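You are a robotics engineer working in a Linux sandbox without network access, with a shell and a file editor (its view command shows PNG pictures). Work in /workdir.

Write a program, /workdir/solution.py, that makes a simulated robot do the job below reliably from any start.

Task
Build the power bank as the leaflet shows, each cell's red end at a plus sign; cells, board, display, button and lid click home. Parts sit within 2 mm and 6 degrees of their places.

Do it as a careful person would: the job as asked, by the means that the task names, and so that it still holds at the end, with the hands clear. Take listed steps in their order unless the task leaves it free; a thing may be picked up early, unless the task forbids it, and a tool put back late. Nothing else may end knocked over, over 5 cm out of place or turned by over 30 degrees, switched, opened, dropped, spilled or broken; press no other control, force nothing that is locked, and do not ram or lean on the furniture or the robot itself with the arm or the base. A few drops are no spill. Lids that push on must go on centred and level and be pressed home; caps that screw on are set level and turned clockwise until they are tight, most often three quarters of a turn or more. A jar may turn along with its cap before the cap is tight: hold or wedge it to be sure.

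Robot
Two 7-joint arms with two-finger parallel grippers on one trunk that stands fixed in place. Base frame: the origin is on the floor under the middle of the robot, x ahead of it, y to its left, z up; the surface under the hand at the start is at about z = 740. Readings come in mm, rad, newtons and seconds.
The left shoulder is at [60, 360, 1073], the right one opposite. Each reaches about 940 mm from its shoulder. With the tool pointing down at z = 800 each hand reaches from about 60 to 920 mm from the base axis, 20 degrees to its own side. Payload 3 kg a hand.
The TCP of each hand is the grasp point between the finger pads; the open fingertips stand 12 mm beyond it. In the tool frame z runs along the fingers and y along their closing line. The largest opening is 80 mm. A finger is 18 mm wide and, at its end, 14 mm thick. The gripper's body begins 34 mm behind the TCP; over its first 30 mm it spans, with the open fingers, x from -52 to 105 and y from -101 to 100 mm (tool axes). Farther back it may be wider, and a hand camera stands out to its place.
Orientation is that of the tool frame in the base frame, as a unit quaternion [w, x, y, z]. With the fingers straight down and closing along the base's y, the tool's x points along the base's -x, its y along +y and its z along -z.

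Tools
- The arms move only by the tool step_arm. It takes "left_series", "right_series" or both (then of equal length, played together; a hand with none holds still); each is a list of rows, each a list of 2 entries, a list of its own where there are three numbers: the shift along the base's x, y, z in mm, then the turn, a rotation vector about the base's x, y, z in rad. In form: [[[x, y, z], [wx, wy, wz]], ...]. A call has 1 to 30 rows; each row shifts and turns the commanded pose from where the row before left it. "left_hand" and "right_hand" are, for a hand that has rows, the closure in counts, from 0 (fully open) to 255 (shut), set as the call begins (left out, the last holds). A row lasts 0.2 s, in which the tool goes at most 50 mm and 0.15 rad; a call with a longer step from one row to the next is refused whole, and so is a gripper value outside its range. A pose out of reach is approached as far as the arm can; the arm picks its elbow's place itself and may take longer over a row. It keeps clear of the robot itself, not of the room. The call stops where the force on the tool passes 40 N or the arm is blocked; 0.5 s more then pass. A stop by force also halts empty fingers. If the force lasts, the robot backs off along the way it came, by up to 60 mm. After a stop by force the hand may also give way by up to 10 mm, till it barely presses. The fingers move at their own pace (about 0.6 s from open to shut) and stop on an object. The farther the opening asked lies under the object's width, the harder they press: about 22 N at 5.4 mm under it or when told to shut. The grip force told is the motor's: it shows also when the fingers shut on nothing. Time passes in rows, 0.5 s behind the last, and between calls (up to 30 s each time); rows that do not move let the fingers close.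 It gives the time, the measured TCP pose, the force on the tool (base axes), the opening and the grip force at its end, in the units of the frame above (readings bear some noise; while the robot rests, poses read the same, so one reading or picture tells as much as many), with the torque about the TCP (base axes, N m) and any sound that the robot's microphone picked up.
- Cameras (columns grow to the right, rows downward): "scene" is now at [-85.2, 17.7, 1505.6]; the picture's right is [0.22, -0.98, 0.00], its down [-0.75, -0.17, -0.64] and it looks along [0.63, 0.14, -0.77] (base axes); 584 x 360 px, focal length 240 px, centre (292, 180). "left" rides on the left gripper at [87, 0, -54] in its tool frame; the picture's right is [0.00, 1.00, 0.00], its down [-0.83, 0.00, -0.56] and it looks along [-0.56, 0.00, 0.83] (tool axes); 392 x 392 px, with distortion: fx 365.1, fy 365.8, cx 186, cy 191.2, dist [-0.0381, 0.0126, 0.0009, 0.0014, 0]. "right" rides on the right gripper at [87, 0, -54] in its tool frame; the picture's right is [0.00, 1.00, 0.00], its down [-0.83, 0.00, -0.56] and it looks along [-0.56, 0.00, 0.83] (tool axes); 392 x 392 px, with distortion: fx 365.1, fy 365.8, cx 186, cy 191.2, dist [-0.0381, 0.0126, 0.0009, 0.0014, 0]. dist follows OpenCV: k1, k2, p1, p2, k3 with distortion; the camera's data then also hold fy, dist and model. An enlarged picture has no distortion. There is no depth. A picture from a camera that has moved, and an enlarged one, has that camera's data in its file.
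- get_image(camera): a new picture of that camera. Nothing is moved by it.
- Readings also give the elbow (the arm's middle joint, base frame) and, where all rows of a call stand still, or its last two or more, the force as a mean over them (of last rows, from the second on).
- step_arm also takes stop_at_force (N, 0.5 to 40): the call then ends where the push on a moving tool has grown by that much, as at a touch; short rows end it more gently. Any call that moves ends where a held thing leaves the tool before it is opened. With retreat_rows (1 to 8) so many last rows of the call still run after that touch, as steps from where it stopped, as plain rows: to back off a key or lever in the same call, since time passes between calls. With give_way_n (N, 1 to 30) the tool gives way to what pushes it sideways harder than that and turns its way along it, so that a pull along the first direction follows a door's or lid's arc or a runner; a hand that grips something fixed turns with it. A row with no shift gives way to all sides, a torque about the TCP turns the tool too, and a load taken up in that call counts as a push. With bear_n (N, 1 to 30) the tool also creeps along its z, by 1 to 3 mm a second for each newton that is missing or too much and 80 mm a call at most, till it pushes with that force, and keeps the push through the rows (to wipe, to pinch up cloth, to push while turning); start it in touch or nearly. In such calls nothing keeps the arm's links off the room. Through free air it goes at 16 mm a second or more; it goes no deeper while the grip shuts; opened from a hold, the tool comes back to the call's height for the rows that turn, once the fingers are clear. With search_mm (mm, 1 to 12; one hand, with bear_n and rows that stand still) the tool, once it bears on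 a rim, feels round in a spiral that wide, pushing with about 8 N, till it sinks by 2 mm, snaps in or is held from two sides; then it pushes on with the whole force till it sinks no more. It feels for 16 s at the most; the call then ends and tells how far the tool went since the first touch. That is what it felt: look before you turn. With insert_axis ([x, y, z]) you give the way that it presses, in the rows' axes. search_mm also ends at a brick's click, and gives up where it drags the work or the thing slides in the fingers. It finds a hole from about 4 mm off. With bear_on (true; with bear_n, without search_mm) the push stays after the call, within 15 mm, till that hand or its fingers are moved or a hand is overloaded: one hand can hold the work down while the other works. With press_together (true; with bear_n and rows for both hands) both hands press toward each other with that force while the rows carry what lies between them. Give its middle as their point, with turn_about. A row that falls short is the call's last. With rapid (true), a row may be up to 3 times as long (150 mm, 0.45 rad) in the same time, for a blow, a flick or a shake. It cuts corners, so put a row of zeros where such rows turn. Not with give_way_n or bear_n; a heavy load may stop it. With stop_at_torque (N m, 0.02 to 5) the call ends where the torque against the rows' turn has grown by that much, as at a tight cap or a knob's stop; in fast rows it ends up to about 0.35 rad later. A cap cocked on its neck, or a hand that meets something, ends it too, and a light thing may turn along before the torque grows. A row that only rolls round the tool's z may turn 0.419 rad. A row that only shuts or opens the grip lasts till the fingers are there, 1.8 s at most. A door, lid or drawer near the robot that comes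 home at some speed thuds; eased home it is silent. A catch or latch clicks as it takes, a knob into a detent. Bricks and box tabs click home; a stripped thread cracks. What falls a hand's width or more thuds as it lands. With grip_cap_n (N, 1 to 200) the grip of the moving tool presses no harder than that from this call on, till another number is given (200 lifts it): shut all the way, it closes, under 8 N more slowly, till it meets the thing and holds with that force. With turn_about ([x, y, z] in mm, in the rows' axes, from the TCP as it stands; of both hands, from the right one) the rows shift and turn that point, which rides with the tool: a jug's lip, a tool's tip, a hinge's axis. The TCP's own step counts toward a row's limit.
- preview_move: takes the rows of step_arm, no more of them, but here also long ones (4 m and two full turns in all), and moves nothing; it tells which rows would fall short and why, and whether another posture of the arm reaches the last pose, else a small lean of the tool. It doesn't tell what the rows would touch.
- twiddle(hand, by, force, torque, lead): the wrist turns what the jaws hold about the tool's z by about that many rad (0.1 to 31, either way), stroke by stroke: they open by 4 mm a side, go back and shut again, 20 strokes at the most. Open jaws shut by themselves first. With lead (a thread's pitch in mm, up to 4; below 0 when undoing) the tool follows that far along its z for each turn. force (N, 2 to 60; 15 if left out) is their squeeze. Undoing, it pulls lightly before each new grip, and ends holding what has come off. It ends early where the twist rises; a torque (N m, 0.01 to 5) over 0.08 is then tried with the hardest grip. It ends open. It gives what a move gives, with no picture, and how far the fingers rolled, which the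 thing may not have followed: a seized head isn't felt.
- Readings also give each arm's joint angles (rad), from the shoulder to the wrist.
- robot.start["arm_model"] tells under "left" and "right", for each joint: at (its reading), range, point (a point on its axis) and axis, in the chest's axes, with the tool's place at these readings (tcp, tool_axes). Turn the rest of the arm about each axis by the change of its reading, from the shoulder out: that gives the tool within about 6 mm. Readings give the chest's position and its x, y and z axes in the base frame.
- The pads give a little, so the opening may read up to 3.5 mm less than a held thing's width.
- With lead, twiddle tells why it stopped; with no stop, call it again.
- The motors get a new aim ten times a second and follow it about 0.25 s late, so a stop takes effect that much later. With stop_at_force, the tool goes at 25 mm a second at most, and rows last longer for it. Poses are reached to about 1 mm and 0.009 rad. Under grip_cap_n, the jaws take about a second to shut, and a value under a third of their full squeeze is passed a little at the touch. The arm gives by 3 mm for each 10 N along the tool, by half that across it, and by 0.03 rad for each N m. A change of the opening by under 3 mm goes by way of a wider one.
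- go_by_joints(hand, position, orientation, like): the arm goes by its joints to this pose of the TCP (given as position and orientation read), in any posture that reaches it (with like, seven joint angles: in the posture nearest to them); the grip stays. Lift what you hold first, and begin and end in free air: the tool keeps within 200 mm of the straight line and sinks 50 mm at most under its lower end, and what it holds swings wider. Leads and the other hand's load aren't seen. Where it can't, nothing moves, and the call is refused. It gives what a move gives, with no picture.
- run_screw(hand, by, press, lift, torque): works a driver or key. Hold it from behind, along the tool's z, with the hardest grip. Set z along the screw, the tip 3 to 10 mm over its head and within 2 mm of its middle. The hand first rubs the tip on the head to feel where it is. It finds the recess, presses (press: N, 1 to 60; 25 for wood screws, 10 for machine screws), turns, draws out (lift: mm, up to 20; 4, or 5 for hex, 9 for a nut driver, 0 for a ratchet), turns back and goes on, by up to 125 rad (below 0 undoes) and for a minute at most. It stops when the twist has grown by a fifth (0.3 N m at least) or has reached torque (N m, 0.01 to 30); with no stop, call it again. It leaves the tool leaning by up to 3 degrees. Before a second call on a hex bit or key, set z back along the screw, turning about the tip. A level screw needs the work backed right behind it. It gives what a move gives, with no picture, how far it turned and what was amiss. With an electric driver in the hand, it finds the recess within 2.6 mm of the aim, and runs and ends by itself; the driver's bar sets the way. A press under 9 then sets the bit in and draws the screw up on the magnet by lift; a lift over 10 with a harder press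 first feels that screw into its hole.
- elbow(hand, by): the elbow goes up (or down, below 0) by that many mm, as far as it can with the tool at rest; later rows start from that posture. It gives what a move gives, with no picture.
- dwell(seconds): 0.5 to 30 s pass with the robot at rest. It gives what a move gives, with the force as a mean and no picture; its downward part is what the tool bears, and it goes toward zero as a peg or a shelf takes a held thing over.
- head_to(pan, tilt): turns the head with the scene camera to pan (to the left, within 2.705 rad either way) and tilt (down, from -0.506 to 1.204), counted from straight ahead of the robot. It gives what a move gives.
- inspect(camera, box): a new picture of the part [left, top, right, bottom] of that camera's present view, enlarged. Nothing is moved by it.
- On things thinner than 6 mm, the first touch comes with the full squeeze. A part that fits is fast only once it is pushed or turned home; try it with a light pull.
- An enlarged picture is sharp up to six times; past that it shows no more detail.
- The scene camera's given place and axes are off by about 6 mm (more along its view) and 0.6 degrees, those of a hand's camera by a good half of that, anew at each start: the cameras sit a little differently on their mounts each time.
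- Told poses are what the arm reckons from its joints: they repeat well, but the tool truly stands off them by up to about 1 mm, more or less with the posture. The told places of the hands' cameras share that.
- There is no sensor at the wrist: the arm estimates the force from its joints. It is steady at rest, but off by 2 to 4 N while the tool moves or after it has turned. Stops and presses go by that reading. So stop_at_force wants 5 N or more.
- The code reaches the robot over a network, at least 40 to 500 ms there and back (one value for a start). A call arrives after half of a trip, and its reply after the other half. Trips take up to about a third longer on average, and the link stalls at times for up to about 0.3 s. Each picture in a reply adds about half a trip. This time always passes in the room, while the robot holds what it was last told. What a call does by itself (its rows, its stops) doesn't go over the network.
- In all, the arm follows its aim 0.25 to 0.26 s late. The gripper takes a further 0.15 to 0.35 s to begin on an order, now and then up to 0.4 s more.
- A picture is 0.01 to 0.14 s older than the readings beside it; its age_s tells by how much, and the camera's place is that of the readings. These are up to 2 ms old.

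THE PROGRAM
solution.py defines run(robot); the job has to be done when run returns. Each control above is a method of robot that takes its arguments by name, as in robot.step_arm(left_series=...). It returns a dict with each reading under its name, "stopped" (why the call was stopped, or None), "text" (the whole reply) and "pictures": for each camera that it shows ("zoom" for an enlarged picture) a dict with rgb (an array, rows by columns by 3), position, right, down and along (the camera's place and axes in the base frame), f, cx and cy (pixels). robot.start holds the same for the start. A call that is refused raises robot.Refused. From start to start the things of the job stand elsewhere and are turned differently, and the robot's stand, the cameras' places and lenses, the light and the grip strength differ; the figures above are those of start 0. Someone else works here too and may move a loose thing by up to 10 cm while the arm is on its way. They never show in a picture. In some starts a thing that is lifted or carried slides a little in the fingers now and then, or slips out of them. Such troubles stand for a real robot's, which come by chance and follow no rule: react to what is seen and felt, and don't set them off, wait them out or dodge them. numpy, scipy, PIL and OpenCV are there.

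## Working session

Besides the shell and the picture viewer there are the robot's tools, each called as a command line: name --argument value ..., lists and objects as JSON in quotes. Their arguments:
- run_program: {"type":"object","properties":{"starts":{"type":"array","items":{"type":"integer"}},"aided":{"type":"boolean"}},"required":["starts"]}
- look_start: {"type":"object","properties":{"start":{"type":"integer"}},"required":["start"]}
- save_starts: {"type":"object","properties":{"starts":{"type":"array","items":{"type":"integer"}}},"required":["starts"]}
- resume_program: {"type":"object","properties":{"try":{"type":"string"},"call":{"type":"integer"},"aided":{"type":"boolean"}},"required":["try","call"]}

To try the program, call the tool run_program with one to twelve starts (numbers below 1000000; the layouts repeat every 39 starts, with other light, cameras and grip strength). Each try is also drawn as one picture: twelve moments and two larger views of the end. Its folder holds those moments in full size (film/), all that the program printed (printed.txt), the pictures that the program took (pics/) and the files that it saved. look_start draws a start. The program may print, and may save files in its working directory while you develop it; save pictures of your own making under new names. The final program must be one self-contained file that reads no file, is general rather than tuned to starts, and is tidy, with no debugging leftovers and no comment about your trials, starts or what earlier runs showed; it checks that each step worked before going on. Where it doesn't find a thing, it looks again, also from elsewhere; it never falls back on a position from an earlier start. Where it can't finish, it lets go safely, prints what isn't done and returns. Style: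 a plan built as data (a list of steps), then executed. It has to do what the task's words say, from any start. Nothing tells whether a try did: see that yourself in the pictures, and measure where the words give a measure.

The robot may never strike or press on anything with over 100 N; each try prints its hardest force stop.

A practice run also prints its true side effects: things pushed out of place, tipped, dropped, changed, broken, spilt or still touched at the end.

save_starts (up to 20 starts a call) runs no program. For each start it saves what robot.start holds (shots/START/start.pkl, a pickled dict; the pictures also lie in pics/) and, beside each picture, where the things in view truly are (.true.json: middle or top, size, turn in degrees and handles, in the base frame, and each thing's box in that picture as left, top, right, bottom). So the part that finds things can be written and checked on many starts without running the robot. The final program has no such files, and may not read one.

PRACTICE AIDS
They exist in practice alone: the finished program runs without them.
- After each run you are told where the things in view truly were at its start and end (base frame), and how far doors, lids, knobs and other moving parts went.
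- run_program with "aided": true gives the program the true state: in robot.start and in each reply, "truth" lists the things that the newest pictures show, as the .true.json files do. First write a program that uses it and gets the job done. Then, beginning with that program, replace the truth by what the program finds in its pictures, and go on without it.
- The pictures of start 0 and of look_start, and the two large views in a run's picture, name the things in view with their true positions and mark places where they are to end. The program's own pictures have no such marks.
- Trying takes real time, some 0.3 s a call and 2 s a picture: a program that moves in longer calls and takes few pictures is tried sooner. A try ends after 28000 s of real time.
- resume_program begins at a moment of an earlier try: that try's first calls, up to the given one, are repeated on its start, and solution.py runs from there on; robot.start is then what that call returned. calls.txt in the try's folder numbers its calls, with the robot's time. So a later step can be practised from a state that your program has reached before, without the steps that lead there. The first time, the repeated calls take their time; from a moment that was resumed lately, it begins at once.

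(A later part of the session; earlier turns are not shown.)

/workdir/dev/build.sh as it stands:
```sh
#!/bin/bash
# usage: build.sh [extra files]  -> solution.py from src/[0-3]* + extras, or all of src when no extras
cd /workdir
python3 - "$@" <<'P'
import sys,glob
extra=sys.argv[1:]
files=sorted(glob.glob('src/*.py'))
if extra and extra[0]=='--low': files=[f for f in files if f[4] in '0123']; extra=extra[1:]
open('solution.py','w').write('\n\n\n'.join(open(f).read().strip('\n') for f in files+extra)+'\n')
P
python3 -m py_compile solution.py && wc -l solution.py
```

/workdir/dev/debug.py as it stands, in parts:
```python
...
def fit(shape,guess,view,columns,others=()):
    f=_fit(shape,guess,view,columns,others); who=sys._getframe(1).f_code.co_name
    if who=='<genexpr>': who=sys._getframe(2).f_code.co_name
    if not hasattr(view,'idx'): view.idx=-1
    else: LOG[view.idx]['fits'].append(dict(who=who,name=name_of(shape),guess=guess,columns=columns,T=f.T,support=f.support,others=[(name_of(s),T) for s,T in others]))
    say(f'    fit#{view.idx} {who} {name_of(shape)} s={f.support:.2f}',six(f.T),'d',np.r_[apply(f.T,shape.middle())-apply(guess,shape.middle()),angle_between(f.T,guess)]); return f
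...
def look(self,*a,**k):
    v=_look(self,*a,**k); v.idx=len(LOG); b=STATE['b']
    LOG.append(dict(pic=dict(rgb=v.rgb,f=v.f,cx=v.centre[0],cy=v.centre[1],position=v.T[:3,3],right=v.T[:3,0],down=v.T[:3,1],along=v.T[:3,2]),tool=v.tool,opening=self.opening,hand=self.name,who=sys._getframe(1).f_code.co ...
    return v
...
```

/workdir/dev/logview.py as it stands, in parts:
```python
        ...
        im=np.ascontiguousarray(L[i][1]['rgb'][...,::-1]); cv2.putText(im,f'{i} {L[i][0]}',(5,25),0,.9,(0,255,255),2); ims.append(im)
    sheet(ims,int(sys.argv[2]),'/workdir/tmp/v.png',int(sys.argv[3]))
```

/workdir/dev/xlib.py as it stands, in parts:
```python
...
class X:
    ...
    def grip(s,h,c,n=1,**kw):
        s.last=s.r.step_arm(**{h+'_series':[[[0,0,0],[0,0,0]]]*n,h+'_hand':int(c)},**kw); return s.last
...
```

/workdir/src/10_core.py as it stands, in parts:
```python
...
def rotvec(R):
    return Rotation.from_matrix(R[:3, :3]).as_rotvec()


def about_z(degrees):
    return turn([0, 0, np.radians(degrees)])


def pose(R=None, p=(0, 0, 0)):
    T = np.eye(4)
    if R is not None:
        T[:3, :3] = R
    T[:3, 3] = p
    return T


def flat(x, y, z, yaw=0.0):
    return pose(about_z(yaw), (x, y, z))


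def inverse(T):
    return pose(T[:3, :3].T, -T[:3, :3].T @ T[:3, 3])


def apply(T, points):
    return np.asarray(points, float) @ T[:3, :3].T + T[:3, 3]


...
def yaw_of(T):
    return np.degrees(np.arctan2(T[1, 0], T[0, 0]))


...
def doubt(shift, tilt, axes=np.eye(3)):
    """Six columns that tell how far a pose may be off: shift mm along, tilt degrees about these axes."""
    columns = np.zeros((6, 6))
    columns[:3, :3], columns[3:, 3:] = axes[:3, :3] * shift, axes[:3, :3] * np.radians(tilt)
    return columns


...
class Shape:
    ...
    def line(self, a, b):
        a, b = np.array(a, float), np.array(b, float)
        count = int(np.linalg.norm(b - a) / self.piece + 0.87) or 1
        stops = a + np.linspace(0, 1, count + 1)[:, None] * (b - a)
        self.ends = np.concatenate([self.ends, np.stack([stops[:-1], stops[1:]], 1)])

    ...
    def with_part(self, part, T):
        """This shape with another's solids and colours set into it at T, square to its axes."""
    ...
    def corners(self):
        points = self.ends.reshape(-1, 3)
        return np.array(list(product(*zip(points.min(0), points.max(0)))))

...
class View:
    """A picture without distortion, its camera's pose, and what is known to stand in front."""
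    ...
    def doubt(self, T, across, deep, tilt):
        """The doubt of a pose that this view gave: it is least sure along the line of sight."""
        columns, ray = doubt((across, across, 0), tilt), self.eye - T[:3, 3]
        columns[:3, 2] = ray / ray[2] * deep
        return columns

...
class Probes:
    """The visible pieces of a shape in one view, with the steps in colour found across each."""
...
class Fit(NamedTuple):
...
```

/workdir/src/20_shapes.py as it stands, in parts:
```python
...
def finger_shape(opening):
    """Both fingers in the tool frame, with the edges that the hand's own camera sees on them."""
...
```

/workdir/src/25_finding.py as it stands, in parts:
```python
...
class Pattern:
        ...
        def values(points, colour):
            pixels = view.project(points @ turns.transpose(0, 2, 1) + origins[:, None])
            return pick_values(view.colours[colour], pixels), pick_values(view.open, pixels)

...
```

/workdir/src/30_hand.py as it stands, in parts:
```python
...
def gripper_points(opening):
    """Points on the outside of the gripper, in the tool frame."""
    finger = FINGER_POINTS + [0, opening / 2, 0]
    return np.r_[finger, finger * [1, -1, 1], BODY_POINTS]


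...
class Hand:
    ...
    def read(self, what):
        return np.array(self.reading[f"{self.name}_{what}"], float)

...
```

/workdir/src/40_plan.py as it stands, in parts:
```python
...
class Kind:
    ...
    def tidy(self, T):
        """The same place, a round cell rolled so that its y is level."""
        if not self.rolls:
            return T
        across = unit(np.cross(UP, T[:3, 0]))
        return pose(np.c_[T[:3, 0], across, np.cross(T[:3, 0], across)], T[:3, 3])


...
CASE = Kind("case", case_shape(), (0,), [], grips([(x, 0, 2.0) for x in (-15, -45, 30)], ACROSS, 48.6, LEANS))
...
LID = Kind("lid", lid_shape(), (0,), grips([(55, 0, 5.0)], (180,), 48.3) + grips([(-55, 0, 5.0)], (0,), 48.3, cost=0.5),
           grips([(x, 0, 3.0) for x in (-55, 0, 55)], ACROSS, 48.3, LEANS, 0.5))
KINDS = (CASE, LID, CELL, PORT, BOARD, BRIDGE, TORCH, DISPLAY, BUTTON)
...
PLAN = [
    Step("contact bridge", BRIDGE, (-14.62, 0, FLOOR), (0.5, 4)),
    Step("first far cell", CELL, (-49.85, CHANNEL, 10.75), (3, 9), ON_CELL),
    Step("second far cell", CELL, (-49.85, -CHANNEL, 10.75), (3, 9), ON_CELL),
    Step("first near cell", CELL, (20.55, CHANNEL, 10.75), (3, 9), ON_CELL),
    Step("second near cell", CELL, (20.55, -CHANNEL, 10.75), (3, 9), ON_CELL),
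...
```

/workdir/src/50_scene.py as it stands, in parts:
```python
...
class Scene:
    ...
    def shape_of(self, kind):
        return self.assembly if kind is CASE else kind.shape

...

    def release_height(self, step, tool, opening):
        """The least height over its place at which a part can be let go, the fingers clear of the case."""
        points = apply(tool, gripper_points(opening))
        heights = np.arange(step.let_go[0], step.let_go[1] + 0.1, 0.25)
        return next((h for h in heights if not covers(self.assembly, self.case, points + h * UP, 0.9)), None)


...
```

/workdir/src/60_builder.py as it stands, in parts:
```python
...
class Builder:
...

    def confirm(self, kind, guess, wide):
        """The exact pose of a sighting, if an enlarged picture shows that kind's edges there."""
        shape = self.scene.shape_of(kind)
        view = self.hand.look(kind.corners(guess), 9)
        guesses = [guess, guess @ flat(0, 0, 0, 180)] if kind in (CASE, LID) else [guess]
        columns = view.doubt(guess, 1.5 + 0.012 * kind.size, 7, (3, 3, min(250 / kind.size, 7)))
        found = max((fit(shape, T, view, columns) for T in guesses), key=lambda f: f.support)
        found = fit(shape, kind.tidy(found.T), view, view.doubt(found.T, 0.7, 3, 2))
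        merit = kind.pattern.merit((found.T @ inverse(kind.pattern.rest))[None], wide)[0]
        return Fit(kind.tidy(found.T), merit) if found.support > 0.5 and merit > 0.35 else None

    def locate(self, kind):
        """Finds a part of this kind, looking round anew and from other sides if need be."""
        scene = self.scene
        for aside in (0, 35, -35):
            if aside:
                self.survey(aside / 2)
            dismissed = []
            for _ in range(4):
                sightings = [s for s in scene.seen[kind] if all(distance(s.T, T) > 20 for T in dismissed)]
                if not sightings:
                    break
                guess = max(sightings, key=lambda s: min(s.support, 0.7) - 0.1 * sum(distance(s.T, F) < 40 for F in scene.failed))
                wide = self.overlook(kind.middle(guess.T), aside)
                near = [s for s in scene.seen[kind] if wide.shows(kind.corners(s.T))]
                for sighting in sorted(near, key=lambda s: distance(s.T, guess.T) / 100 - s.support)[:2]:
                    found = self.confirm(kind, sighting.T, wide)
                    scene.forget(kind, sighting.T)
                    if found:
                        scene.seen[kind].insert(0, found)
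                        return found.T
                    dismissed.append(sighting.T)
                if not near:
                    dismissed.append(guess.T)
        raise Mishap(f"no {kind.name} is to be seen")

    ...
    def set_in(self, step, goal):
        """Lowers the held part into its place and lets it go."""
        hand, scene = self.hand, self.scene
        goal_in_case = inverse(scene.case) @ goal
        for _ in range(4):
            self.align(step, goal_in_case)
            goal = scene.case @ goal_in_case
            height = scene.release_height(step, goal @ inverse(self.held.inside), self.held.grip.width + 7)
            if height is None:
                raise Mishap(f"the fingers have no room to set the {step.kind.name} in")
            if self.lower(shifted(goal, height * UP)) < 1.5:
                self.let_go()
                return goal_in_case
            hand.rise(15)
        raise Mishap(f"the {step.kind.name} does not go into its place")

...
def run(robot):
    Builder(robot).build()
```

run_program --starts '[18,19,6]' --aided true

```text
start 18: the program ran to its end; ended at 358 s after 226 calls; force stops 0; side effects: none; picture: runs/014_start18/film.png
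truly, at the start (base frame, mm): power bank case middle [559.0, 104.0, 747.0], turned -81.0 degrees; contact bridge middle [583.0, -106.0, 752.0], turned -75.0 degrees; port plate middle [594.0, -146.0, 753.0], turned -75.0 degrees; torch plate middle [604.0, -187.0, 753.0], turned -75.0 degrees; round cell middle [419.0, 247.0, 749.0], turned 102.0 degrees; round cell middle [549.0, 273.0, 753.0], turned -88.0 degrees; round cell middle [551.0, 440.0, 749.0], turned -2.0 degrees; round cell middle [751.0, 317.0, 749.0], turned 78.0 degrees; charging board middle [473.0, -8.0, 747.0], turned -53.0 degrees; charge display middle [529.0, -194.0, 754.0], turned -75.0 degrees; button cap middle [456.0, -182.0, 756.0], turned -75.0 degrees; power bank lid middle [403.0, 37.0, 747.0], turned -112.0 degrees; cell board middle [574.0, 274.0, 746.0], turned -88.0 degrees; fittings board middle [526.0, -164.0, 745.0], turned -75.0 degrees; torch lamp middle [538.0, -352.0, 754.0], turned -90.0 degrees; round loudspeaker middle [588.0, -352.0, 754.0], turned -90.0 degrees
truly, at the end (base frame, mm): power bank case middle [559.0, 105.0, 747.0], turned -81.0 degrees; port plate middle [594.0, -146.0, 753.0], turned -75.0 degrees; torch plate middle [604.0, -187.0, 753.0], turned -75.0 degrees; round cell middle [419.0, 247.0, 749.0], turned 102.0 degrees; round cell middle [549.0, 273.0, 753.0], turned -88.0 degrees; round cell middle [551.0, 440.0, 749.0], turned -2.0 degrees; round cell middle [751.0, 317.0, 749.0], turned 78.0 degrees; charging board middle [473.0, -8.0, 747.0], turned -53.0 degrees; charge display middle [529.0, -194.0, 754.0], turned -75.0 degrees; power bank lid middle [403.0, 37.0, 747.0], turned -112.0 degrees; main board middle [475.0, -390.0,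 752.0], turned -90.0 degrees; earpiece middle [538.0, -390.0, 753.0], turned -90.0 degrees; microphone middle [538.0, -430.0, 753.0], turned -90.0 degrees; torch lamp middle [538.0, -352.0, 754.0], turned -90.0 degrees; small parts board middle [560.0, -390.0, 745.0], turned -90.0 degrees; back shell middle [475.0, -585.0, 745.0], turned -90.0 degrees
first far cell: no cell is to be seen
first far cell: no cell is to be seen
seated 1 t=358

start 19: the program ran to its end; ended at 353 s after 225 calls; force stops 0; side effects: none; picture: runs/014_start19/film.png
truly, at the start (base frame, mm): power bank case middle [446.0, -39.0, 747.0], turned 98.0 degrees; contact bridge middle [720.0, -132.0, 752.0], turned -101.0 degrees; port plate middle [712.0, -173.0, 753.0], turned -101.0 degrees; torch plate middle [704.0, -215.0, 753.0], turned -101.0 degrees; round cell middle [545.0, 311.0, 752.0], turned -142.0 degrees; round cell middle [712.0, 48.0, 749.0], turned -81.0 degrees; round cell middle [690.0, 312.0, 753.0], turned -99.0 degrees; round cell middle [727.0, 168.0, 749.0], turned -70.0 degrees; charging board middle [647.0, 67.0, 747.0], turned 53.0 degrees; charge display middle [633.0, -189.0, 754.0], turned -101.0 degrees; button cap middle [572.0, -147.0, 756.0], turned -101.0 degrees; power bank lid middle [545.0, 136.0, 747.0], turned -88.0 degrees; main board middle [525.0, -390.0, 752.0], turned -90.0 degrees; torch lamp middle [588.0, -352.0, 754.0], turned -90.0 degrees; earpiece middle [588.0, -390.0, 753.0], turned -90.0 degrees; round loudspeaker middle [638.0, -352.0, 754.0], turned -90.0 degrees
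truly, at the end (base frame, mm): power bank case middle [444.0, -40.0, 747.0], turned 98.0 degrees; torch plate middle [704.0, -215.0, 753.0], turned -101.0 degrees; round cell middle [545.0, 311.0, 752.0], turned -142.0 degrees; round cell middle [712.0, 48.0, 749.0], turned -81.0 degrees; round cell middle [690.0, 312.0, 753.0], turned -99.0 degrees; round cell middle [727.0, 168.0, 749.0], turned -70.0 degrees; charging board middle [647.0, 67.0, 747.0], turned 53.0 degrees; power bank lid middle [545.0, 136.0, 747.0], turned -88.0 degrees; main board middle [525.0, -390.0, 752.0], turned -90.0 degrees; earpiece middle [588.0, -390.0, 753.0], turned -90.0 degrees; microphone middle [588.0, -430.0, 753.0], turned -90.0 degrees; torch lamp middle [588.0, -352.0, 754.0], turned -90.0 degrees; small parts board middle [610.0, -390.0, 745.0], turned -90.0 degrees; back shell middle [525.0, -585.0, 745.0], turned -90.0 degrees; vibration motor middle [638.0, -390.0, 754.0], turned -90.0 degrees; square camera middle [638.0, -430.0, 754.0], turned -90.0 degrees
first far cell: no cell is to be seen
first far cell: no cell is to be seen
seated 1 t=353

start 6: the program ran to its end; ended at 401 s after 248 calls; force stops 0; side effects: none; picture: runs/014_start6/film.png
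truly, at the start (base frame, mm): power bank case middle [491.0, -37.0, 747.0], turned -93.0 degrees; contact bridge middle [771.0, -127.0, 752.0], turned -78.0 degrees; port plate middle [779.0, -168.0, 753.0], turned -78.0 degrees; torch plate middle [788.0, -209.0, 753.0], turned -78.0 degrees; round cell middle [507.0, 146.0, 749.0], turned -79.0 degrees; round cell middle [577.0, 186.0, 749.0], turned -4.0 degrees; round cell middle [620.0, 373.0, 753.0], turned 119.0 degrees; round cell middle [793.0, 162.0, 749.0], turned -154.0 degrees; charging board middle [637.0, -134.0, 751.0], turned -33.0 degrees; charge display middle [712.0, -213.0, 754.0], turned -78.0 degrees; button cap middle [640.0, -198.0, 756.0], turned -78.0 degrees; power bank lid middle [685.0, 49.0, 747.0], turned 109.0 degrees; main board middle [575.0, -390.0, 752.0], turned -90.0 degrees; torch lamp middle [638.0, -352.0, 754.0], turned -90.0 degrees; earpiece middle [638.0, -390.0, 753.0], turned -90.0 degrees; round loudspeaker middle [688.0, -352.0, 754.0], turned -90.0 degrees
truly, at the end (base frame, mm): power bank case middle [491.0, -38.0, 747.0], turned -93.0 degrees; port plate middle [779.0, -168.0, 753.0], turned -78.0 degrees; torch plate middle [788.0, -209.0, 753.0], turned -78.0 degrees; round cell middle [507.0, 146.0, 749.0], turned -79.0 degrees; round cell middle [577.0, 186.0, 749.0], turned -4.0 degrees; round cell middle [620.0, 373.0, 753.0], turned 119.0 degrees; round cell middle [793.0, 162.0, 749.0], turned -154.0 degrees; charging board middle [637.0, -134.0, 751.0], turned -33.0 degrees; charge display middle [712.0, -213.0, 754.0], turned -78.0 degrees; power bank lid middle [685.0, 49.0, 747.0], turned 109.0 degrees; main board middle [575.0, -390.0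, 752.0], turned -90.0 degrees; earpiece middle [638.0, -390.0, 753.0], turned -90.0 degrees; microphone middle [638.0, -430.0, 753.0], turned -90.0 degrees; torch lamp middle [638.0, -352.0, 754.0], turned -90.0 degrees; cell board middle [631.0, 319.0, 746.0], turned -84.0 degrees; back shell middle [575.0, -585.0, 745.0], turned -90.0 degrees
first far cell: no cell is to be seen
first far cell: no cell is to be seen
seated 1 t=401
```

```bash
cd /workdir && head -48 runs/014_start18/trace.txt | cut -c1-230
```

```text
    fit#0 calibrate fingers s=0.72 [385.3 -60.21 934.2 -180.0 0.00 -180.0] d [4.52 0.61 -2.96 0.02]
    fit#0 calibrate fingers s=0.72 [385.3 -60.21 934.1 -180.0 0.00 -180.0] d [0.03 0.00 -0.02 0.01]
  calib right [-0.57 -2.07 -5.03 0.00 -0.02 0.02]
    fit#7 calibrate fingers s=0.74 [379.6 173.7 936.3 -180.0 0.00 180.0] d [-0.47 3.83 -0.92 0.07]
    fit#7 calibrate fingers s=0.74 [379.6 173.7 936.2 -180.0 0.00 -180.0] d [0.00 -0.00 -0.00 0.04]
  calib left [-3.68 0.90 -0.50 0.00 -0.06 0.09]
  survey case:0.83@565/104,0.60@911/272 lid:0.85@407/34,0.43@430/96 cell:0.90@418/246,0.79@549/439,0.77@749/317,0.72@552/271,0.59@725/321 port plate:0.73@596/-147,0.69@542/190 charging board:0.72@474/-10 contact bridge:0.86@585/-1
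===== contact bridge t=50
    fit#15 confirm case s=0.32 [557.8 103.3 741.0 0.56 -0.64 99.11] d [-0.11 -5.20 -5.29 1.15]
    fit#15 confirm case s=0.82 [558.4 103.8 740.2 0.03 -0.16 -81.27] d [0.38 -4.59 -6.13 0.41]
    fit#15 confirm case s=0.82 [558.4 103.8 740.2 0.07 -0.16 -81.29] d [-0.00 0.00 0.00 0.05]
  confirm case 0.75
    fit#17 confirm contact bridge s=0.74 [583.5 -107.4 743.3 0.03 0.25 -75.19] d [-2.74 0.55 3.27 0.35]
    fit#17 confirm contact bridge s=0.74 [583.4 -107.5 743.4 -0.00 0.25 -75.19] d [-0.08 -0.02 0.11 0.04]
  confirm contact bridge 0.57
    fit#18 pick contact bridge s=0.71 [583.0 -106.1 742.6 -0.03 0.55 -75.10] d [-0.44 1.27 -0.80 0.32]
      play t=77 [583.6 -106.4 765.3] aim [583.1 -106.4 765.1] F [0.00 -0.30 -1.50] w 54.00  ()
  picked contact bridge left cost 0.00 w 40.00 twist 11.63
    fit#19 see_held contact bridge s=0.68 [557.1 118.5 770.0 0.31 -4.66 -81.03] d [0.35 0.39 1.51 4.47]
  inhand [0.11 0.02 1.32 -0.03 -4.24 -0.05]
    fit#19 see_case case s=0.80 [558.8 103.9 739.9 0.04 0.04 -81.26] d [0.49 0.10 -0.28 0.20]
    fit#20 see_held contact bridge s=0.70 [556.8 118.5 768.0 0.03 0.09 -81.35] d [0.02 0.03 0.07 0.06]
  inhand [0.07 0.05 1.39 -0.03 -4.23 0.01]
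    fit#20 see_case case s=0.82 [558.6 104.0 740.0 0.04 0.08 -81.25] d [-0.25 0.02 0.09 0.05]
  aligned [-0.06 0.37 26.39 -0.15 0.00 -0.05]
  release at 0.50
      play t=91 [556.8 116.9 771.0] aim [556.6 116.9 771.1] F [0.40 -0.20 0.40] w 40.00  ()
      play t=94 [557.1 116.8 764.3] aim [557.1 116.8 764.3] F [1.30 0.10 2.40] w 40.00 stopped in row 8 (left hand): the force on the tool changed  (stopped in row 8 (left hand): the force on the tool changed by as much as was ask
  lowered [0.20 0.52 1.19 -0.15 0.00 -0.05]
    fit#21 offset_of contact bridge s=0.78 [557.2 119.2 740.7 0.54 2.21 -80.83] d [0.82 0.46 -1.89 2.22]
    fit#21 see_case case s=0.86 [558.9 104.5 739.9 0.05 0.11 -81.32] d [0.34 0.54 -0.10 0.07]
  offset ([0.15 0.45 -0.79] 2.21) clicks 0
===== first far cell t=98
    fit#23 confirm cell s=0.70 [419.1 246.7 748.2 -0.00 -0.03 102.4] d [0.56 -0.08 -1.03 0.10]
    fit#23 confirm cell s=0.70 [419.1 246.7 748.2 -0.00 -0.03 102.4] d [0.00 0.00 -0.01 0.00]
  confirm cell None
    fit#24 confirm cell s=0.50 [549.5 273.4 751.6 -0.00 0.13 -87.18] d [-0.47 0.22 1.21 0.54]
    fit#24 confirm cell s=0.51 [549.4 273.4 751.6 -0.00 0.13 -87.38] d [-0.07 -0.01 0.03 0.20]
  confirm cell None
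    fit#26 confirm cell s=0.80 [550.7 439.6 748.8 -0.00 0.45 -1.76] d [0.95 0.56 -0.73 0.46]
    fit#26 confirm cell s=0.80 [550.7 439.6 748.8 -0.00 0.44 -1.76] d [0.02 0.00 -0.02 0.01]
  confirm cell None
    fit#28 confirm cell s=0.83 [750.9 316.4 748.4 -0.00 0.36 77.62] d [0.66 -0.01 -0.77 0.91]
    fit#28 confirm cell s=0.82 [751.0 316.4 748.4 -0.00 0.54 77.48] d [0.03 0.01 -0.04 0.23]
  confirm cell None
  survey case:0.74@557/134,0.37@917/287 lid:0.93@408/37,0.56@426/80 cell:0.93@549/274,0.92@751/316,0.90@418/246,0.81@550/439,0.48@523/265 port plate:0.58@600/-146,0.48@586/-153 charging board:0.72@472/-10 torch plate:0.73@612/-186
    fit#42 confirm cell s=0.83 [549.2 273.0 752.1 0.00 -0.25 -87.73] d [-1.67 -0.45 2.90 1.17]
    fit#42 confirm cell s=0.82 [549.2 273.0 752.1 0.00 -0.27 -87.74] d [-0.01 -0.01 0.02 0.02]
```

```bash
cd /workdir && cat > dev/lib.py <<'E'
import sys,pickle,glob
src='\n'.join(open(f).read() for f in sorted(glob.glob('/workdir/src/*.py')))
exec(src)
np.set_printoptions(precision=2,suppress=True,linewidth=200)
def sheet(ims,cols,out='/workdir/tmp/v.png',size=392):
    ims=[cv2.resize(i,(size,int(size*i.shape[0]/i.shape[1])),interpolation=cv2.INTER_AREA) for i in ims]
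    h=max(i.shape[0] for i in ims); rows=(len(ims)+cols-1)//cols
    M=np.zeros((rows*h,cols*size,3),np.uint8)
    for k,i in enumerate(ims): M[k//cols*h:k//cols*h+i.shape[0],k%cols*size:(k%cols+1)*size]=i
    cv2.imwrite(out,M)
def load(run): return pickle.load(open(glob.glob(f'/workdir/runs/{run}*/log.pkl')[0] if not run.endswith('.pkl') else run,'rb'))
def view_of(e):
    v=View(e['pic']); v.tool=e['tool']; v.hiders=[(finger_shape(e['opening']),v.tool)] if e['who']!='calibrate' else []; return v
_A={}
def shape_for(name,e):
    if name=='fingers': return finger_shape(e['opening'])
    if name!='case': return [k for k in KINDS if k.name==name][0].shape
    n=e['seated']
    if n not in _A:
        A=CASE.shape
        for st in PLAN[:n]: A=A.with_part(st.kind.shape,pose(p=st.home))
        _A[n]=A
    return _A[n]
def six(T):
    R=about_z(-yaw_of(T))@T[:3,:3]; return np.r_[T[:3,3],np.degrees(rotvec(R))[:2],yaw_of(T)]
def err6(T): return np.r_[T[:3,3],np.degrees(rotvec(T))]
def draw(v,items,k=2,tag=''):
    im=cv2.resize(v.rgb[...,::-1],None,fx=k,fy=k,interpolation=cv2.INTER_CUBIC)
    for (S,T,oth),col in zip(items,((0,255,255),(255,0,255),(255,255,0),(0,128,255))):
        for a,b in (Probes(v,S,T,oth).pixels+.5)*k-.5: cv2.line(im,tuple(np.int32(a*16)),tuple(np.int32(b*16)),col,1,cv2.LINE_AA,4)
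    cv2.putText(im,tag,(5,25),0,.8,(0,255,255),2); return im
def drawn(e,tag='',fits=True):
    last={f['name']:f for f in e['fits']} if fits else {}
    return draw(view_of(e),[(shape_for(n,e),f['T'],[(shape_for(a,e),T) for a,T in f['others']]) for n,f in last.items()],tag=tag+' '+e['who']+' '+' '.join(f"{f['support']:.2f}" for f in last.values()))
E
cat > dev/show.py <<'E'
# show.py RUN cols size idx... (idx ending in r = raw)
import sys; sys.path.insert(0,'/workdir/dev')
from lib import *
ims=[]; L=load(sys.argv[1])
for a in sys.argv[4:]:
    if '_' in a: L=load(a); continue
    ims.append(drawn(L[int(a.rstrip('r'))],a,not a.endswith('r')))
sheet(ims,int(sys.argv[2]),size=int(sys.argv[3]))
E
python3 dev/show.py 014_start18 3 520 17 18 19 20 21 24; grep -h "inhand\|offset\|lowered\|pick contact\|confirm contact" runs/014_start{19,6}/trace.txt | cut -c1-150
```

```text
    fit#17 confirm contact bridge s=0.61 [720.7 -134.3 741.4 -0.09 -1.76 -101.3] d [-0.52 -0.83 -0.33 1.76]
    fit#17 confirm contact bridge s=0.62 [720.7 -134.3 741.3 -0.06 -1.78 -101.3] d [0.02 0.00 -0.02 0.04]
  confirm contact bridge 0.68
    fit#18 pick contact bridge s=0.71 [720.3 -133.5 743.0 0.27 -0.96 -101.3] d [-0.48 0.74 1.69 0.88]
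  inhand [-0.17 0.09 1.40 0.08 4.59 0.05]
  inhand [0.03 0.09 1.57 0.10 4.66 0.06]
  lowered [-0.34 0.02 0.61 0.09 0.37 -0.07]
    fit#21 offset_of contact bridge s=0.79 [447.6 -55.73 741.3 0.09 -0.43 -82.89] d [-1.54 -0.60 -1.80 0.50]
  offset ([-0.06 -0.29 -0.66] 0.09) clicks 0
    fit#17 confirm contact bridge s=0.24 [769.4 -128.2 745.8 -0.21 -0.09 -78.01] d [-3.55 -1.64 5.75 0.48]
    fit#17 confirm contact bridge s=0.24 [769.1 -128.3 746.2 -0.37 -0.10 -78.01] d [-0.35 -0.07 0.46 0.16]
  confirm contact bridge None
    fit#19 confirm contact bridge s=0.43 [755.8 -389.4 745.2 0.69 4.15 179.4] d [-3.31 1.83 2.57 4.31]
    fit#19 confirm contact bridge s=0.43 [755.5 -389.4 745.6 0.77 4.33 179.3] d [-0.30 0.02 0.41 0.20]
  confirm contact bridge None
    fit#20 confirm contact bridge s=0.36 [731.6 -384.8 743.2 -0.14 6.20 -0.21] d [1.27 3.06 0.90 6.21]
    fit#20 confirm contact bridge s=0.36 [731.8 -384.8 742.8 -0.13 6.49 -0.20] d [0.24 -0.00 -0.39 0.29]
  confirm contact bridge None
    fit#34 confirm contact bridge s=0.22 [737.2 -389.2 733.6 0.86 -3.34 0.46] d [6.69 4.28 -11.47 3.45]
    fit#34 confirm contact bridge s=0.22 [737.8 -388.5 732.4 1.77 -3.17 0.94] d [0.68 0.54 -1.17 1.06]
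  confirm contact bridge None
    fit#35 confirm contact bridge s=0.35 [738.3 -403.9 770.4 1.30 -6.46 1.05] d [-13.50 -8.83 17.26 6.72]
    fit#35 confirm contact bridge s=0.34 [737.6 -404.3 771.5 0.92 -6.82 0.72] d [-0.78 -0.40 1.06 0.64]
  confirm contact bridge None
    fit#37 confirm contact bridge s=0.71 [770.4 -127.2 740.3 -0.27 0.07 102.0] d [-0.55 -0.76 -0.88 0.46]
    fit#37 confirm contact bridge s=0.71 [770.5 -127.2 740.3 -0.29 0.08 102.0] d [0.02 0.02 -0.05 0.02]
  confirm contact bridge 0.63
    fit#38 pick contact bridge s=0.70 [769.6 -127.9 742.3 -0.15 0.38 102.0] d [-0.85 -0.63 2.08 0.33]
  inhand [0.13 0.05 1.23 0.10 -3.81 0.00]
  inhand [-0.08 0.04 1.43 0.09 -3.96 0.02]
  lowered [-0.31 -0.34 1.19 0.07 0.17 -0.20]
    fit#41 offset_of contact bridge s=0.84 [491.3 -24.31 740.3 -0.32 0.33 86.45] d [0.51 -0.91 -1.96 0.43]
  offset ([-0.26 0.25 -0.78] 0.43) clicks 0
```

View /workdir/tmp/v.png

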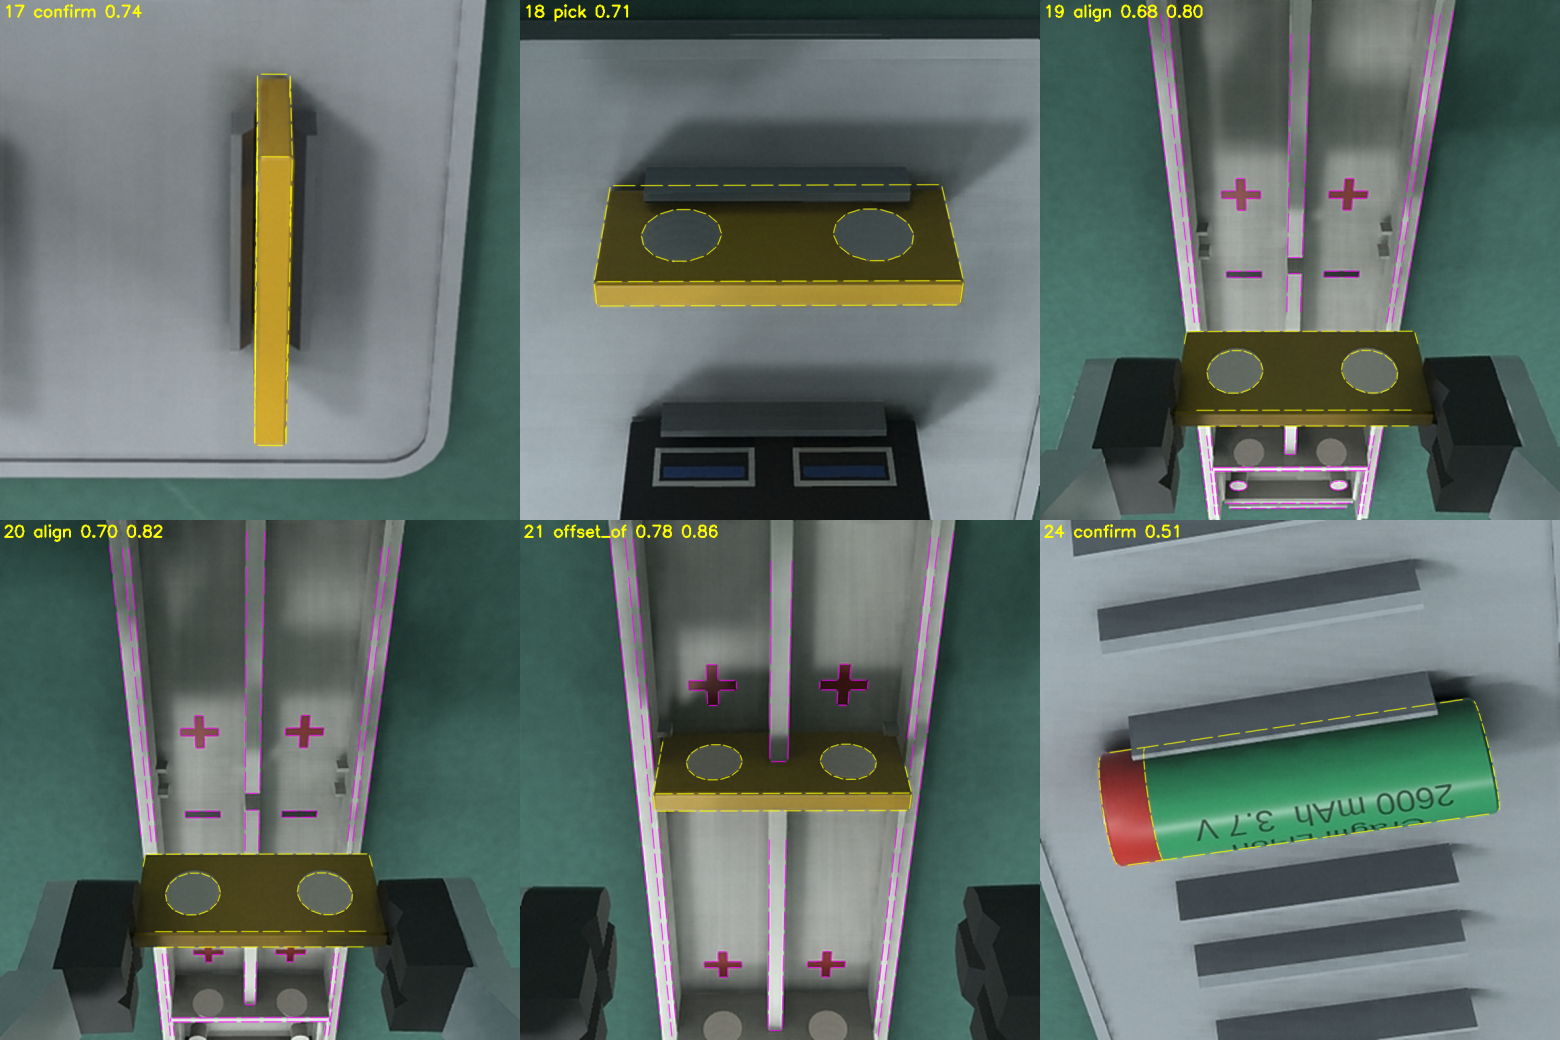

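```bash
cd /workdir && python3 - <<'E'
s=open('src/60_builder.py').read()
old=s[s.index("    def confirm(self, kind, guess, wide):"):s.index("    def locate(self, kind):")]
s=s.replace(old,'''    def confirm(self, kind, sighting):
        """The exact pose of a sighting, if an enlarged picture shows that kind's edges there."""
        shape, guess = self.scene.shape_of(kind), sighting.T
        view = self.hand.look(kind.corners(guess), 9)
        guesses = [guess, guess @ flat(0, 0, 0, 180)] if kind in (CASE, LID) else [guess]
        columns = view.doubt(guess, 1.5 + 0.012 * kind.size, 7, (3, 3, min(250 / kind.size, 7)))
        found = max((fit(shape, T, view, columns) for T in guesses), key=lambda f: f.support)
        found = fit(shape, kind.tidy(found.T), view, view.doubt(found.T, 0.7, 3, 2))
        sure = found.support > 0.45 and found.support * sighting.support > 0.25
        return Fit(kind.tidy(found.T), sighting.support) if sure else None

''').replace("self.confirm(kind, sighting.T, wide)","self.confirm(kind, sighting)")
s=s.replace("height = scene.release_height(step, goal @ inverse(self.held.inside), self.held.grip.width + 7)","height = scene.release_height(step, goal @ inverse(self.held.inside), self.held.grip.width)")
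open('src/60_builder.py','w').write(s)
s=open('src/50_scene.py').read()
s=s.replace('''    def release_height(self, step, tool, opening):''','''    def release_height(self, step, tool, width):''').replace("        points = apply(tool, gripper_points(opening))\n        heights","        points = apply(tool, np.r_[gripper_points(width), gripper_points(width + 7)])\n        heights")
open('src/50_scene.py','w').write(s)
E
dev/build.sh dev/debug.py; python3 dev/show.py 014_start18 2 784 19r 18r;
```

```text
1491 solution.py
```

run_program --starts '[18,19,30,26]'

```text
start 18: the program ran to its end; ended at 496 s after 253 calls; force stops 0; side effects: none; picture: runs/015_start18/film.png
truly, at the start (base frame, mm): power bank case middle [559.0, 104.0, 747.0], turned -81.0 degrees; contact bridge middle [583.0, -106.0, 752.0], turned -75.0 degrees; port plate middle [594.0, -146.0, 753.0], turned -75.0 degrees; torch plate middle [604.0, -187.0, 753.0], turned -75.0 degrees; round cell middle [419.0, 247.0, 749.0], turned 102.0 degrees; round cell middle [549.0, 273.0, 753.0], turned -88.0 degrees; round cell middle [551.0, 440.0, 749.0], turned -2.0 degrees; round cell middle [751.0, 317.0, 749.0], turned 78.0 degrees; charging board middle [473.0, -8.0, 747.0], turned -53.0 degrees; charge display middle [529.0, -194.0, 754.0], turned -75.0 degrees; button cap middle [456.0, -182.0, 756.0], turned -75.0 degrees; power bank lid middle [403.0, 37.0, 747.0], turned -112.0 degrees; cell board middle [574.0, 274.0, 746.0], turned -88.0 degrees; fittings board middle [526.0, -164.0, 745.0], turned -75.0 degrees; torch lamp middle [538.0, -352.0, 754.0], turned -90.0 degrees; round loudspeaker middle [588.0, -352.0, 754.0], turned -90.0 degrees
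truly, at the end (base frame, mm): power bank case middle [552.0, 104.0, 747.0], turned -81.0 degrees; contact bridge middle [549.0, 119.0, 750.0], turned -82.0 degrees; port plate middle [594.0, -146.0, 753.0], turned -75.0 degrees; torch plate middle [604.0, -187.0, 753.0], turned -75.0 degrees; round cell middle [555.0, 155.0, 751.0], turned -81.0 degrees; round cell middle [544.0, 81.0, 751.0], turned -81.0 degrees; round cell middle [566.0, 85.0, 751.0], turned -81.0 degrees; round cell middle [533.0, 151.0, 751.0], turned -81.0 degrees; charging board middle [563.0, 35.0, 753.0], turned -81.0 degrees; charge display middle [530.0, -196.0, 754.0], turned -74.0 degrees; power bank lid middle [403.0, 37.0, 747.0], turned -112.0 degrees; main board middle [475.0, -390.0, 752.0], turned -90.0 degrees; earpiece middle [538.0, -390.0, 753.0], turned -90.0 degrees; microphone middle [538.0, -430.0, 753.0], turned -90.0 degrees; torch lamp middle [538.0, -352.0, 754.0], turned -90.0 degrees; small parts board middle [560.0, -390.0, 745.0], turned -90.0 degrees
second far cell: the cell does not go into its place
display: the fingers have no room to set the display in
display: the fingers have no room to set the display in
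seated 6 t=496

start 19: the program ran to its end; ended at 473 s after 248 calls; force stops 0; side effects: none; picture: runs/015_start19/film.png
truly, at the start (base frame, mm): power bank case middle [446.0, -39.0, 747.0], turned 98.0 degrees; contact bridge middle [720.0, -132.0, 752.0], turned -101.0 degrees; port plate middle [712.0, -173.0, 753.0], turned -101.0 degrees; torch plate middle [704.0, -215.0, 753.0], turned -101.0 degrees; round cell middle [545.0, 311.0, 752.0], turned -142.0 degrees; round cell middle [712.0, 48.0, 749.0], turned -81.0 degrees; round cell middle [690.0, 312.0, 753.0], turned -99.0 degrees; round cell middle [727.0, 168.0, 749.0], turned -70.0 degrees; charging board middle [647.0, 67.0, 747.0], turned 53.0 degrees; charge display middle [633.0, -189.0, 754.0], turned -101.0 degrees; button cap middle [572.0, -147.0, 756.0], turned -101.0 degrees; power bank lid middle [545.0, 136.0, 747.0], turned -88.0 degrees; main board middle [525.0, -390.0, 752.0], turned -90.0 degrees; torch lamp middle [588.0, -352.0, 754.0], turned -90.0 degrees; earpiece middle [588.0, -390.0, 753.0], turned -90.0 degrees; round loudspeaker middle [638.0, -352.0, 754.0], turned -90.0 degrees
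truly, at the end (base frame, mm): power bank case middle [448.0, -39.0, 747.0], turned 98.0 degrees; torch plate middle [704.0, -215.0, 753.0], turned -101.0 degrees; round cell middle [434.0, -20.0, 751.0], turned 98.0 degrees; round cell middle [444.0, -90.0, 751.0], turned 98.0 degrees; round cell middle [456.0, -18.0, 751.0], turned 98.0 degrees; round cell middle [466.0, -88.0, 751.0], turned 98.0 degrees; charging board middle [438.0, 30.0, 753.0], turned 98.0 degrees; charge display middle [633.0, -190.0, 754.0], turned -102.0 degrees; power bank lid middle [545.0, 136.0, 747.0], turned -88.0 degrees; main board middle [525.0, -390.0, 752.0], turned -90.0 degrees; earpiece middle [588.0, -390.0, 753.0], turned -90.0 degrees; microphone middle [588.0, -430.0, 753.0], turned -90.0 degrees; torch lamp middle [588.0, -352.0, 754.0], turned -90.0 degrees; small parts board middle [610.0, -390.0, 745.0], turned -90.0 degrees; back shell middle [525.0, -585.0, 745.0], turned -90.0 degrees; vibration motor middle [638.0, -390.0, 754.0], turned -90.0 degrees
charging board: the charging board does not go into its place
display: the fingers have no room to set the display in
display: the fingers have no room to set the display in
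seated 6 t=473

start 30: the program ran to its end; ended at 194 s after 88 calls; force stops 0; side effects: none; picture: runs/015_start30/film.png
truly, at the start (base frame, mm): power bank case middle [588.0, -14.0, 747.0], turned 0.0 degrees; contact bridge middle [629.0, -171.0, 752.0], turned -81.0 degrees; port plate middle [635.0, -213.0, 753.0], turned -81.0 degrees; torch plate middle [641.0, -254.0, 753.0], turned -81.0 degrees; round cell middle [542.0, 237.0, 753.0], turned 27.0 degrees; round cell middle [501.0, 392.0, 749.0], turned -144.0 degrees; round cell middle [614.0, 254.0, 752.0], turned 92.0 degrees; round cell middle [516.0, 76.0, 749.0], turned -104.0 degrees; charging board middle [429.0, -74.0, 747.0], turned 38.0 degrees; charge display middle [566.0, -254.0, 754.0], turned -81.0 degrees; power bank lid middle [433.0, 71.0, 747.0], turned -87.0 degrees; round loudspeaker middle [588.0, -402.0, 754.0], turned -90.0 degrees; torch lamp middle [538.0, -402.0, 754.0], turned -90.0 degrees; cell board middle [569.0, 296.0, 746.0], turned -66.0 degrees; vibration motor middle [588.0, -440.0, 754.0], turned -90.0 degrees; slim battery middle [648.0, -440.0, 754.0], turned -90.0 degrees
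truly, at the end (base frame, mm): power bank case middle [588.0, -16.0, 747.0], turned 0.0 degrees; torch plate middle [641.0, -254.0, 753.0], turned -81.0 degrees; round cell middle [542.0, 237.0, 753.0], turned 27.0 degrees; round cell middle [501.0, 392.0, 749.0], turned -144.0 degrees; round cell middle [614.0, 254.0, 752.0], turned 92.0 degrees; round cell middle [538.0, -4.0, 751.0], turned 0.0 degrees; charging board middle [429.0, -74.0, 747.0], turned 38.0 degrees; charge display middle [566.0, -254.0, 754.0], turned -81.0 degrees; button cap middle [495.0, -235.0, 756.0], turned -81.0 degrees; power bank lid middle [433.0, 71.0, 747.0], turned -87.0 degrees; main board middle [475.0, -440.0, 752.0], turned -90.0 degrees; torch lamp middle [538.0, -402.0, 754.0], turned -90.0 degrees; earpiece middle [538.0, -440.0, 753.0], turned -90.0 degrees; microphone middle [538.0, -480.0, 753.0], turned -90.0 degrees; small parts board middle [560.0, -440.0, 745.0], turned -90.0 degrees; round loudspeaker middle [588.0, -402.0, 754.0], turned -90.0 degrees
second far cell: no hand can bring the cell to the case
second far cell: no hand can bring the cell to the case
seated 2 t=193

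start 26: the program ran to its end; ended at 545 s after 291 calls; force stops 0; side effects: none; picture: runs/015_start26/film.png
truly, at the start (base frame, mm): power bank case middle [559.0, 49.0, 747.0], turned 15.0 degrees; contact bridge middle [592.0, -165.0, 752.0], turned -106.0 degrees; port plate middle [581.0, -205.0, 753.0], turned -106.0 degrees; torch plate middle [569.0, -245.0, 753.0], turned -106.0 degrees; round cell middle [471.0, 201.0, 753.0], turned 22.0 degrees; round cell middle [613.0, 362.0, 749.0], turned -172.0 degrees; round cell middle [632.0, 329.0, 749.0], turned -27.0 degrees; round cell middle [713.0, 109.0, 749.0], turned -95.0 degrees; charging board middle [594.0, -52.0, 747.0], turned -54.0 degrees; power bank lid middle [739.0, -155.0, 747.0], turned -86.0 degrees; cell board middle [560.0, 250.0, 746.0], turned -90.0 degrees; fittings board middle [513.0, -186.0, 745.0], turned -106.0 degrees; round loudspeaker middle [588.0, -402.0, 754.0], turned -90.0 degrees; slim battery middle [648.0, -440.0, 754.0], turned -90.0 degrees; small parts board middle [560.0, -440.0, 745.0], turned -90.0 degrees; power bank leaflet middle [911.0, -38.0, 873.0], turned -88.0 degrees
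truly, at the end (base frame, mm): power bank case middle [558.0, 53.0, 747.0], turned 17.0 degrees; torch plate middle [474.0, 27.0, 751.0], turned -163.0 degrees; round cell middle [581.0, 49.0, 751.0], turned 17.0 degrees; round cell middle [506.0, 49.0, 751.0], turned 17.0 degrees; round cell middle [514.0, 28.0, 751.0], turned 17.0 degrees; round cell middle [575.0, 70.0, 751.0], turned 17.0 degrees; power bank lid middle [739.0, -155.0, 747.0], turned -86.0 degrees; main board middle [475.0, -440.0, 752.0], turned -90.0 degrees; torch lamp middle [538.0, -402.0, 754.0], turned -90.0 degrees; earpiece middle [538.0, -440.0, 753.0], turned -90.0 degrees; microphone middle [538.0, -480.0, 753.0], turned -90.0 degrees; small parts board middle [560.0, -440.0, 745.0], turned -90.0 degrees; round loudspeaker middle [588.0, -402.0, 754.0], turned -90.0 degrees; vibration motor middle [588.0, -440.0, 754.0], turned -90.0 degrees; square camera middle [588.0, -480.0, 754.0], turned -90.0 degrees; cell board middle [560.0, 250.0, 746.0], turned -90.0 degrees
first near cell: the cell is not where it was
display: the fingers have no room to set the display in
lid: no hand can bring the lid to the case
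lid: no hand can bring the lid to the case
seated 10 t=545
```

```bash
cd /workdir; grep -v "fit#\|confirm\|survey\|calib" runs/015_start18/trace.txt | sed 's/stopped in row.*$/STOP/' | cut -c1-150 | sed -n '10,75p'
```

```text
  lowered [0.39 -0.09 0.64 -0.29 0.10 0.17]
  offset ([0.06 0.02 -0.78] 2.14) clicks 0
===== first far cell t=98
      play t=118 [419.9 246.3 763.2] aim [419.2 246.1 763.1] F [0.70 0.30 0.40] w 79.90  ()
  picked cell right cost 0.18 w 64.00 twist 87.74
  inhand [-0.16 0.55 0.88 -0.16 0.33 0.18]
  aligned [1.39 1.03 26.06 -0.14 0.18 -0.11]
  release at 6.00
      play t=134 [562.3 153.5 780.2] aim [561.7 154.3 779.9] F [0.60 0.30 0.10] w 64.00  ()
      play t=137 [562.3 153.7 772.4] aim [561.7 154.3 771.9] F [-1.50 -1.70 -1.00] w 64.00  ()
  lowered [0.62 0.51 0.56 -0.14 0.18 -0.11]
  offset ([0.85 1.30 6.23] 0.42) clicks 0
      play t=149 [562.6 155.3 771.8] aim [562.6 155.3 771.8] F [-0.70 -0.40 1.60] w 0.00 STOP
  pressed (-0.77) clicks 1
  offset ([-0.03 0.90 -1.02] 0.27) clicks 1
===== second far cell t=152
      play t=169 [751.0 316.9 764.9] aim [750.6 316.7 764.3] F [-0.70 -0.30 0.90] w 79.90  ()
  picked cell left cost 0.18 w 64.00 twist 36.53
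  inhand [-0.22 0.47 -3.08 0.16 0.29 0.02]
  aligned [-0.12 0.02 26.43 -0.36 0.33 -0.22]
  release at 3.00
      play t=186 [539.8 152.5 780.6] aim [540.0 152.3 780.1] F [1.60 0.80 -0.10] w 64.00  ()
      play t=188 [539.9 152.4 774.5] aim [539.9 152.4 774.5] F [-2.20 -0.20 2.20] w 64.00 STOP
  lowered [-0.12 -0.02 2.43 -0.25 0.32 -0.22]
  inhand [-0.21 0.38 -3.14 -0.00 0.34 0.14]
  aligned [0.05 0.52 26.38 0.18 -0.12 0.09]
  release at 3.00
      play t=196 [536.9 152.2 780.5] aim [537.1 152.0 780.4] F [-1.50 0.60 -0.10] w 64.00  ()
      play t=199 [537.4 152.3 774.6] aim [537.1 152.0 772.4] F [0.10 1.00 4.40] w 64.00  ()
  lowered [-0.28 0.37 2.18 0.18 -0.12 0.21]
  inhand [-0.21 0.41 -3.16 -0.47 0.35 0.13]
  aligned [0.68 0.12 26.18 0.13 -0.13 -0.11]
  release at 3.00
      play t=208 [534.5 150.8 780.9] aim [534.2 151.3 780.6] F [-0.40 -1.80 0.30] w 64.00  ()
      play t=210 [534.5 150.7 774.7] aim [534.2 151.3 772.6] F [-0.50 1.60 5.40] w 64.00  ()
  lowered [0.66 0.20 2.08 0.14 -0.01 -0.22]
  inhand [-0.21 0.44 -3.19 -0.94 0.38 0.06]
  aligned [-0.02 0.91 26.51 0.23 -0.03 0.04]
  release at 3.00
      play t=219 [533.0 150.6 780.3] aim [532.5 150.6 780.5] F [-0.90 0.10 -1.90] w 64.00  ()
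      play t=222 [533.1 149.8 774.7] aim [532.5 150.6 772.5] F [-0.50 1.00 4.30] w 64.00  ()
  lowered [0.91 0.43 2.21 0.23 -0.03 -0.07]
      play t=234 [750.8 316.1 776.0] aim [751.4 316.7 776.0] F [-0.10 -0.90 -0.10] w 64.00  ()
      play t=237 [750.7 316.2 768.0] aim [751.4 316.7 768.0] F [0.50 -0.20 -0.20] w 64.00  ()
  lowered [-0.59 0.62 -0.04 -0.02 0.01 0.09]
===== second far cell t=242
      play t=253 [745.5 316.5 764.1] aim [745.4 317.3 763.9] F [0.00 0.10 2.00] w 79.90  ()
  picked cell left cost 0.18 w 64.00 twist 36.31
  inhand [-0.02 -0.31 -0.38 -0.51 0.19 -0.21]
  aligned [0.25 0.32 26.59 -0.32 0.04 0.12]
  release at 5.00
      play t=270 [533.0 152.2 779.3] aim [533.0 152.5 779.6] F [0.50 -0.40 0.20] w 64.00  ()
      play t=273 [533.0 152.2 772.4] aim [533.0 152.5 771.6] F [-0.40 1.00 3.00] w 64.00  ()
  lowered [0.28 -0.01 0.79 -0.32 0.16 0.12]
  offset ([-0.13 -0.76 5.36] 1.13) clicks 0
      play t=285 [533.8 151.6 771.9] aim [533.8 151.6 771.9] F [-0.20 -1.70 -0.80] w 0.00 STOP
  pressed (-0.08) clicks 1
  offset ([0.27 -0.06 -0.22] 0.56) clicks 1
===== first near cell t=288
      play t=305 [550.2 438.7 762.8] aim [550.8 439.1 763.6] F [-0.30 -2.00 -0.30] w 79.90  ()
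  picked cell left cost 0.16 w 64.40 twist -55.41
  inhand [-0.16 0.60 0.87 0.06 0.33 -0.17]
  aligned [0.20 -0.28 25.79 -0.27 -0.30 -0.09]
  release at 7.75
      play t=317 [565.6 86.09 781.5] aim [565.7 86.28 781.1] F [-0.60 1.00 0.70] w 64.40  ()
      play t=320 [565.4 86.39 773.1] aim [565.7 86.28 773.1] F [0.80 -2.30 -0.70] w 64.40  ()
```

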